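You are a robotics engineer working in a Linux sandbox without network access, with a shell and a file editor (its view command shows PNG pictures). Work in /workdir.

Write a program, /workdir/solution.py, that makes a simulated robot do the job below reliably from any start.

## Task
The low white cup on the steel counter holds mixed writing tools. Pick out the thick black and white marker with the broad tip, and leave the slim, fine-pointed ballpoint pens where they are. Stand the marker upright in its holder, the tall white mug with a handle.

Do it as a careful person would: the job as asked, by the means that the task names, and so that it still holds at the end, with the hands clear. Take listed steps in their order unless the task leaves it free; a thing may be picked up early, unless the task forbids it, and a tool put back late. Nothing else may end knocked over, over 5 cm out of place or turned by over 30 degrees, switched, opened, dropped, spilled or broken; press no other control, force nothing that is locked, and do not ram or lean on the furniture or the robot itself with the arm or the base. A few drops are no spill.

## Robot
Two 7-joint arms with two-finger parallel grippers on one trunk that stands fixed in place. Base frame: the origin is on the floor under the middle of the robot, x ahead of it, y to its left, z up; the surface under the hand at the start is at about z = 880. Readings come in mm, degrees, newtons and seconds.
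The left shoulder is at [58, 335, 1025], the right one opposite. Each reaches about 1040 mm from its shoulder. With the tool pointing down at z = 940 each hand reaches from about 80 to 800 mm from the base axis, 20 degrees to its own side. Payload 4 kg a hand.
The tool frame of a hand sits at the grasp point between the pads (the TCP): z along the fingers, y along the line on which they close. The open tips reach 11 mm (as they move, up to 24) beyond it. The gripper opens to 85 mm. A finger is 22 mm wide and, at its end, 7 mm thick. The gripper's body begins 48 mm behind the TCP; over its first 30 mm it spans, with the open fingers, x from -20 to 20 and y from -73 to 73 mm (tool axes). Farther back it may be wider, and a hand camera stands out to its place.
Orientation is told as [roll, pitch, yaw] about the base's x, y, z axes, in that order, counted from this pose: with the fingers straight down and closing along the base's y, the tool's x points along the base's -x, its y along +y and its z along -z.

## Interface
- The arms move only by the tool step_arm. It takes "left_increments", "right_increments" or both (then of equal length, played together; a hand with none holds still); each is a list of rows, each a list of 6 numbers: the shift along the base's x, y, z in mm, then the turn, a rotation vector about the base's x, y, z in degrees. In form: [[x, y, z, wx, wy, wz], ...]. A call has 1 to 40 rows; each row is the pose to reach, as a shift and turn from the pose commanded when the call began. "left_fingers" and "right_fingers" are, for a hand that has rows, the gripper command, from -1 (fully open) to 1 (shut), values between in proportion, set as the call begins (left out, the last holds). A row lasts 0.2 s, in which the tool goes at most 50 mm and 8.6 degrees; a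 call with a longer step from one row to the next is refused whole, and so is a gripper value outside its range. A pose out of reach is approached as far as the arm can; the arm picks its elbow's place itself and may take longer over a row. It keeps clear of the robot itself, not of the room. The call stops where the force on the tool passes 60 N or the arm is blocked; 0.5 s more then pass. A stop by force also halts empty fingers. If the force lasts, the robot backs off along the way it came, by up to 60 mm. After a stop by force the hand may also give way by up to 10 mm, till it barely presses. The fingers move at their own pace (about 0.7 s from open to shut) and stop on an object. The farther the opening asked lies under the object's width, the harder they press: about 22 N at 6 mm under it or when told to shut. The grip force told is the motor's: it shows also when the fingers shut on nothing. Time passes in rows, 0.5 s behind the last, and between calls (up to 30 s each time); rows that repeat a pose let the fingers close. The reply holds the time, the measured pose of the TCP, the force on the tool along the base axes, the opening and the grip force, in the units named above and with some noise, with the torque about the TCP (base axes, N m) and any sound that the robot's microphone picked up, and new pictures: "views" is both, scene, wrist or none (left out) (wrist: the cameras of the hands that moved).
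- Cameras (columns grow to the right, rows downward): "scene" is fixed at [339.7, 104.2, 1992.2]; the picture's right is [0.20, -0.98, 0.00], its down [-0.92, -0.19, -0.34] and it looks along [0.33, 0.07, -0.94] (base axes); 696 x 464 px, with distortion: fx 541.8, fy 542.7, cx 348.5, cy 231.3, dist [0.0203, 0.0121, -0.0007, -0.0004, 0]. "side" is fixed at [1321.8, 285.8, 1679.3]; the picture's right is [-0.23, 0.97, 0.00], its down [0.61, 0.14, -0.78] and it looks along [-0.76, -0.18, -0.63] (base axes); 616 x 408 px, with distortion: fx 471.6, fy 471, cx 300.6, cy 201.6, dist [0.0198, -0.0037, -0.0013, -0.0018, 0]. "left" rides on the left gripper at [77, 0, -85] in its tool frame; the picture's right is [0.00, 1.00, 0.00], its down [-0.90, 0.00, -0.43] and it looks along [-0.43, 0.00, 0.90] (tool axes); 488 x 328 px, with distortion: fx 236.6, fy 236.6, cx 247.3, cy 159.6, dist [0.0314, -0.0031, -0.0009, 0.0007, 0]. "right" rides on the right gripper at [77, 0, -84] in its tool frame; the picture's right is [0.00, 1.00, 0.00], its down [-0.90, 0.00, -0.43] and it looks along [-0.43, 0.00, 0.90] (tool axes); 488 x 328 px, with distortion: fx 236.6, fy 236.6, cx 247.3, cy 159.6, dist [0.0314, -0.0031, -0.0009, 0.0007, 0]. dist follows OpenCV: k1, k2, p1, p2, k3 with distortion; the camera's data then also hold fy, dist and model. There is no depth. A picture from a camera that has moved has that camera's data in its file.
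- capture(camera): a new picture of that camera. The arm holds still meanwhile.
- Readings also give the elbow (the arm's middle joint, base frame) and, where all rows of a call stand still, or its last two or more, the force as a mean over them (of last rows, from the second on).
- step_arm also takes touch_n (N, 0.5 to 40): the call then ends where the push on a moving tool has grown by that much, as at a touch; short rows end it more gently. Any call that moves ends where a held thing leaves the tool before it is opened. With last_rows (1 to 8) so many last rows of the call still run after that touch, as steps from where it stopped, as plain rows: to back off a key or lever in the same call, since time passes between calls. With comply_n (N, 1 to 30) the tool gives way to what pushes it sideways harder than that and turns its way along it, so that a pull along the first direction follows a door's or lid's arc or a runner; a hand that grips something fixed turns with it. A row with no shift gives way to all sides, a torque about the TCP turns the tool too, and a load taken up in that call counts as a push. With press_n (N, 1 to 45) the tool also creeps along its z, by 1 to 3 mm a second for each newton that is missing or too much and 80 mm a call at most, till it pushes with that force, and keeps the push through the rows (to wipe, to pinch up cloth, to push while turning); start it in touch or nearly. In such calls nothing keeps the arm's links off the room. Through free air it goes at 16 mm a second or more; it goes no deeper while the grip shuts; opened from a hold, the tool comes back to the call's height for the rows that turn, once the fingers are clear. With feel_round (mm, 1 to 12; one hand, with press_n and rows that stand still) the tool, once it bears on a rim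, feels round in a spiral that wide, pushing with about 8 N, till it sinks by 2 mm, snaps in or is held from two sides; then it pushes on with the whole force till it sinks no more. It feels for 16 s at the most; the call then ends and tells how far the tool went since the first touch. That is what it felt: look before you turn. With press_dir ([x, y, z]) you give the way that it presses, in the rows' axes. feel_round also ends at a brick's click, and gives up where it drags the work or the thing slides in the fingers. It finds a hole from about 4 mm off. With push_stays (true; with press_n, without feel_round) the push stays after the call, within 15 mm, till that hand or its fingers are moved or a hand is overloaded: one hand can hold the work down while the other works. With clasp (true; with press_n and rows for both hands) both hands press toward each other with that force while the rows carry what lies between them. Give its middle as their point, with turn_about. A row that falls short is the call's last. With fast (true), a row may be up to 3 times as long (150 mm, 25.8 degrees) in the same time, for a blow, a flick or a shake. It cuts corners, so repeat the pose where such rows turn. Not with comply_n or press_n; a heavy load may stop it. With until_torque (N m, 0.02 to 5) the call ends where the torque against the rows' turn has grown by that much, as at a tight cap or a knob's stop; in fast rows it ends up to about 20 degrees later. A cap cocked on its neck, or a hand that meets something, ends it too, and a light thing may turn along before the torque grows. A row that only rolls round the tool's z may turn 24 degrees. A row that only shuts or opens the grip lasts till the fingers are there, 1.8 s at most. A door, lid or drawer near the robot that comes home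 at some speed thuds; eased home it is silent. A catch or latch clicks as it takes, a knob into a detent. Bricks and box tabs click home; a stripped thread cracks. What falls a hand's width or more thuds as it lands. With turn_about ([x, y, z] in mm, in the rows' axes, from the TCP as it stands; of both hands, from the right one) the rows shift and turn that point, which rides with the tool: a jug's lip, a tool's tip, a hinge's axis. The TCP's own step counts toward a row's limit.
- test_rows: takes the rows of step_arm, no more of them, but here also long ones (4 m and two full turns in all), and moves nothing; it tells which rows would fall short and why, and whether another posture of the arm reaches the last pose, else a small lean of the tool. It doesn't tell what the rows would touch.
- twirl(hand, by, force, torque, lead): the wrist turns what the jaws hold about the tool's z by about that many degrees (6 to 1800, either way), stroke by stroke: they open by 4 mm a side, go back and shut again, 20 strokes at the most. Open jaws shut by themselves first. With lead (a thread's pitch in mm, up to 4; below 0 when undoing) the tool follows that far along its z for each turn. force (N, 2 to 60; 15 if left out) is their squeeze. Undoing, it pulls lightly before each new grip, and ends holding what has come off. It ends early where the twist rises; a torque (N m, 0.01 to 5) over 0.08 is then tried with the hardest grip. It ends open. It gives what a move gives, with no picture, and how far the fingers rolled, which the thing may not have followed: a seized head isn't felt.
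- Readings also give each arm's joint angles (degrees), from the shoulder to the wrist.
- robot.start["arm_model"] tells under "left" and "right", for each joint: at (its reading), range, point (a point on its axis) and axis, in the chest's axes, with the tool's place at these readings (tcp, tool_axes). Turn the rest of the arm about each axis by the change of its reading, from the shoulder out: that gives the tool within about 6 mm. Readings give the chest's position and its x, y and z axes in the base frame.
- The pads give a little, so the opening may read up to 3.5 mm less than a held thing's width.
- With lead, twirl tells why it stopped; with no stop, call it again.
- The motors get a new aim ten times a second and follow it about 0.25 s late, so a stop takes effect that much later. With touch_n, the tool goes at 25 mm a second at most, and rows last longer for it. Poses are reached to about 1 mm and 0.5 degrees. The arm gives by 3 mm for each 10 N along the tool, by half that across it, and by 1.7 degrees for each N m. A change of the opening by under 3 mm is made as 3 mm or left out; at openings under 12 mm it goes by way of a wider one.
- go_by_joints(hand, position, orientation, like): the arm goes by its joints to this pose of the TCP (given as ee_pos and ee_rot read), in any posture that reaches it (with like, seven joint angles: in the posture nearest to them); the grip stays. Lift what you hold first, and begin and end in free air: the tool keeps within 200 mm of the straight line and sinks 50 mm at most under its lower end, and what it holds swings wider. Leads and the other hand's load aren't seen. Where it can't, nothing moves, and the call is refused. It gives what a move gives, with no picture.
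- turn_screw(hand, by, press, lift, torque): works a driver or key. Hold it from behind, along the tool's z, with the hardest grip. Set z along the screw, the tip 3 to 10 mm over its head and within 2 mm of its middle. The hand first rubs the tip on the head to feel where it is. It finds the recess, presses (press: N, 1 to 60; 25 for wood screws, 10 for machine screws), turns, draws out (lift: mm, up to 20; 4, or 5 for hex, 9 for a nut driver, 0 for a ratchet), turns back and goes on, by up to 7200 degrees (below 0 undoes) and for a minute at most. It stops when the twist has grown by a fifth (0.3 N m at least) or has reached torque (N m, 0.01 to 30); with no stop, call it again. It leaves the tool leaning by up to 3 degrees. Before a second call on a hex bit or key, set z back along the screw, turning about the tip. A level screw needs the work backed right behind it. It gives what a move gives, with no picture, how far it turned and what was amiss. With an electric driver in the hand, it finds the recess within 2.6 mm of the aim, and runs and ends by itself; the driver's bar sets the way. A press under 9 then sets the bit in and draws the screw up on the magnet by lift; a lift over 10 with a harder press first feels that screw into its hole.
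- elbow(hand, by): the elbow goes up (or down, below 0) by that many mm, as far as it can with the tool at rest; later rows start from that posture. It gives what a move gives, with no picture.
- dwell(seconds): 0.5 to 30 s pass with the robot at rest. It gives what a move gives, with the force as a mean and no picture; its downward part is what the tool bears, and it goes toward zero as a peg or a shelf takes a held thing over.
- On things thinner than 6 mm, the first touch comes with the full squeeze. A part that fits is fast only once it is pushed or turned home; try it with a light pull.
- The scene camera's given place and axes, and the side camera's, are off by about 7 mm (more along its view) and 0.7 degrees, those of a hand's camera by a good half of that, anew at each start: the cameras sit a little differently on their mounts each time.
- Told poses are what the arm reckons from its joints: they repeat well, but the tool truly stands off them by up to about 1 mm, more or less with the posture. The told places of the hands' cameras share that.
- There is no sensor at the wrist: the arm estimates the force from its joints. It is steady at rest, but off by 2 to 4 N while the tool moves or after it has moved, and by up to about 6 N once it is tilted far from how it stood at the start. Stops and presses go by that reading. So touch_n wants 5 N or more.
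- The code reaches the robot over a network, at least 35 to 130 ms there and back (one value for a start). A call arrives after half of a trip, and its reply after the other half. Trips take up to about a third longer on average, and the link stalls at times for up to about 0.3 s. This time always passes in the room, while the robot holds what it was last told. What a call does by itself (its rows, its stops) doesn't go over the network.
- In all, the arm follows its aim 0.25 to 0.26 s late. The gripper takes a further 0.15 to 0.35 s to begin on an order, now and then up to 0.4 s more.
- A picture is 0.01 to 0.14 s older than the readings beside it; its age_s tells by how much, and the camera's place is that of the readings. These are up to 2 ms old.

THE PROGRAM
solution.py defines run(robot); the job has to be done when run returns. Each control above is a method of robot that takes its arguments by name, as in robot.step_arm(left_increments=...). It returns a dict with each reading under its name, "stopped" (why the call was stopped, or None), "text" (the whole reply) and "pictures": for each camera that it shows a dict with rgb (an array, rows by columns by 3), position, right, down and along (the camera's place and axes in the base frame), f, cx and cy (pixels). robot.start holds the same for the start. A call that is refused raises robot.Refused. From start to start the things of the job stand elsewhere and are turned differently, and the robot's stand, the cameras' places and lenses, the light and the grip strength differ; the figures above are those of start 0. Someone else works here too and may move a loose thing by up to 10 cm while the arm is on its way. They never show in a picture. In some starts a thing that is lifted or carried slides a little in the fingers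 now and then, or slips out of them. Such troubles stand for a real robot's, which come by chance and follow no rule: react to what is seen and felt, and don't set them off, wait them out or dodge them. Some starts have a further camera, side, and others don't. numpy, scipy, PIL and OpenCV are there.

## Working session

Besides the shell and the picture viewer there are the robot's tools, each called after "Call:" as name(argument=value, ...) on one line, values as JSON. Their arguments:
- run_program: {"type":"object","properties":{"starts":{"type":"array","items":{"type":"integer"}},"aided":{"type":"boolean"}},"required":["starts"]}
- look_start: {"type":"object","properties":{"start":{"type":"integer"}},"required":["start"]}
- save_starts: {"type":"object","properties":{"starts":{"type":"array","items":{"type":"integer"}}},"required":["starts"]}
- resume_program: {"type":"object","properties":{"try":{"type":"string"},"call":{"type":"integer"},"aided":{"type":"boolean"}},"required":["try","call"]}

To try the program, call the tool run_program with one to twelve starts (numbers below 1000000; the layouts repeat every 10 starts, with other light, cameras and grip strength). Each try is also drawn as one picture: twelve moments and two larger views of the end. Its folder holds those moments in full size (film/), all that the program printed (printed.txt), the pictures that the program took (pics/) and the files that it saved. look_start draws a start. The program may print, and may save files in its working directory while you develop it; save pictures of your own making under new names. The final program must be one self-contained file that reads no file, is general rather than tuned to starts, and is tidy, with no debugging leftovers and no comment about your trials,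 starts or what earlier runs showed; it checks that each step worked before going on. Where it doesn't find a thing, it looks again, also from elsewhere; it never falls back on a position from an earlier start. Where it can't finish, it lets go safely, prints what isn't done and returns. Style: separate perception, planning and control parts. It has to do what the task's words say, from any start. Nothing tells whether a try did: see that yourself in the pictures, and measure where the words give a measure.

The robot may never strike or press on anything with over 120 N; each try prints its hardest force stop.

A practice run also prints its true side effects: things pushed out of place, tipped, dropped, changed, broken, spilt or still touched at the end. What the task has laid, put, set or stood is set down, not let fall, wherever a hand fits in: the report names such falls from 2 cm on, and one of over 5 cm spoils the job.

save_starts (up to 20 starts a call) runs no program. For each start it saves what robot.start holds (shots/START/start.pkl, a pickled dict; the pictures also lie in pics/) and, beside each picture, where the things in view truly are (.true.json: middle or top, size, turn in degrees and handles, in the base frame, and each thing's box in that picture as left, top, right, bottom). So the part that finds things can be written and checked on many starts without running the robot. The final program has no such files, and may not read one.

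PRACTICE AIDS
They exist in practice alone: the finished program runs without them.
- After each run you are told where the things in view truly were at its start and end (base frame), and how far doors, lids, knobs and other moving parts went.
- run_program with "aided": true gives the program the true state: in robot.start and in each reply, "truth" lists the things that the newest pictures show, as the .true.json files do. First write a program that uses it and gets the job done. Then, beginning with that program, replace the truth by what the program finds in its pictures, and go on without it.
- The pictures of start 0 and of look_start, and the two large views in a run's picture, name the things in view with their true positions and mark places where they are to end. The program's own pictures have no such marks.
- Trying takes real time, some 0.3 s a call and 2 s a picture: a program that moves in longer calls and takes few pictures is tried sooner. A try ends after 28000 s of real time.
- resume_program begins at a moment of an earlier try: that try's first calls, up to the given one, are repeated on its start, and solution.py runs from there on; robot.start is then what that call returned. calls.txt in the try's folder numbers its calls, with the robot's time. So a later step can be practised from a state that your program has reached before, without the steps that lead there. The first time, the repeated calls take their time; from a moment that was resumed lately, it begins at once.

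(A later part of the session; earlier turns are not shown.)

View /workdir/dev/ends2.png

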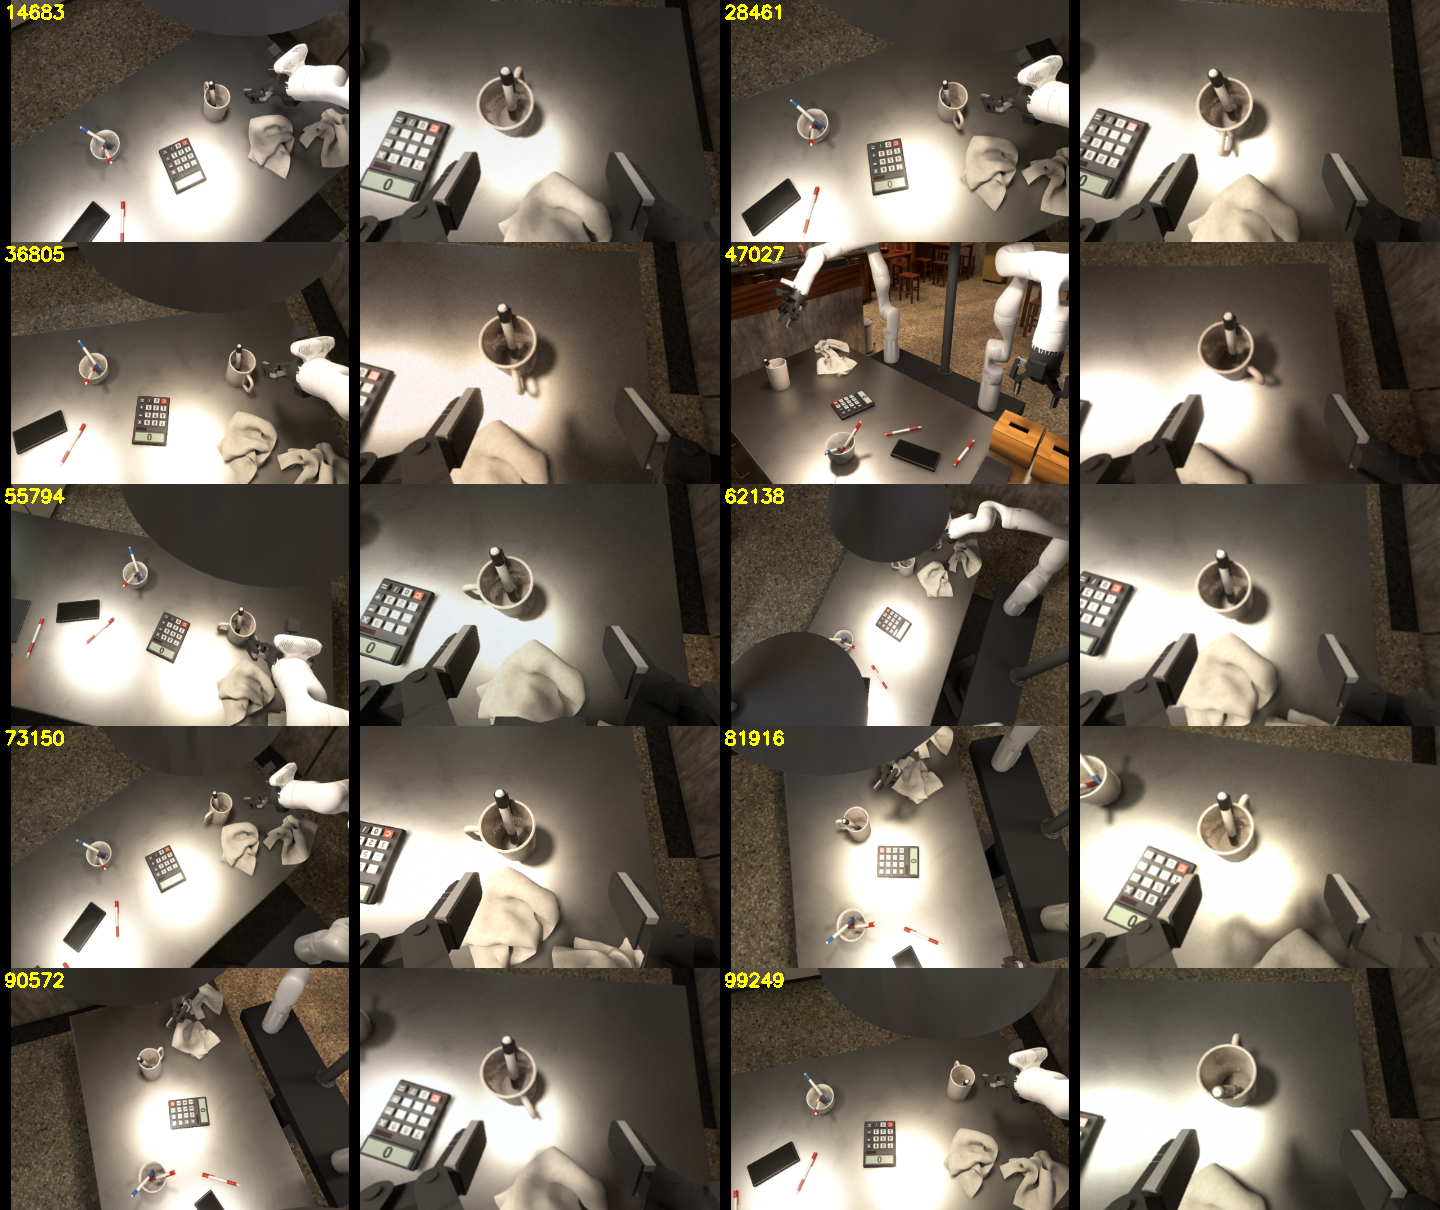

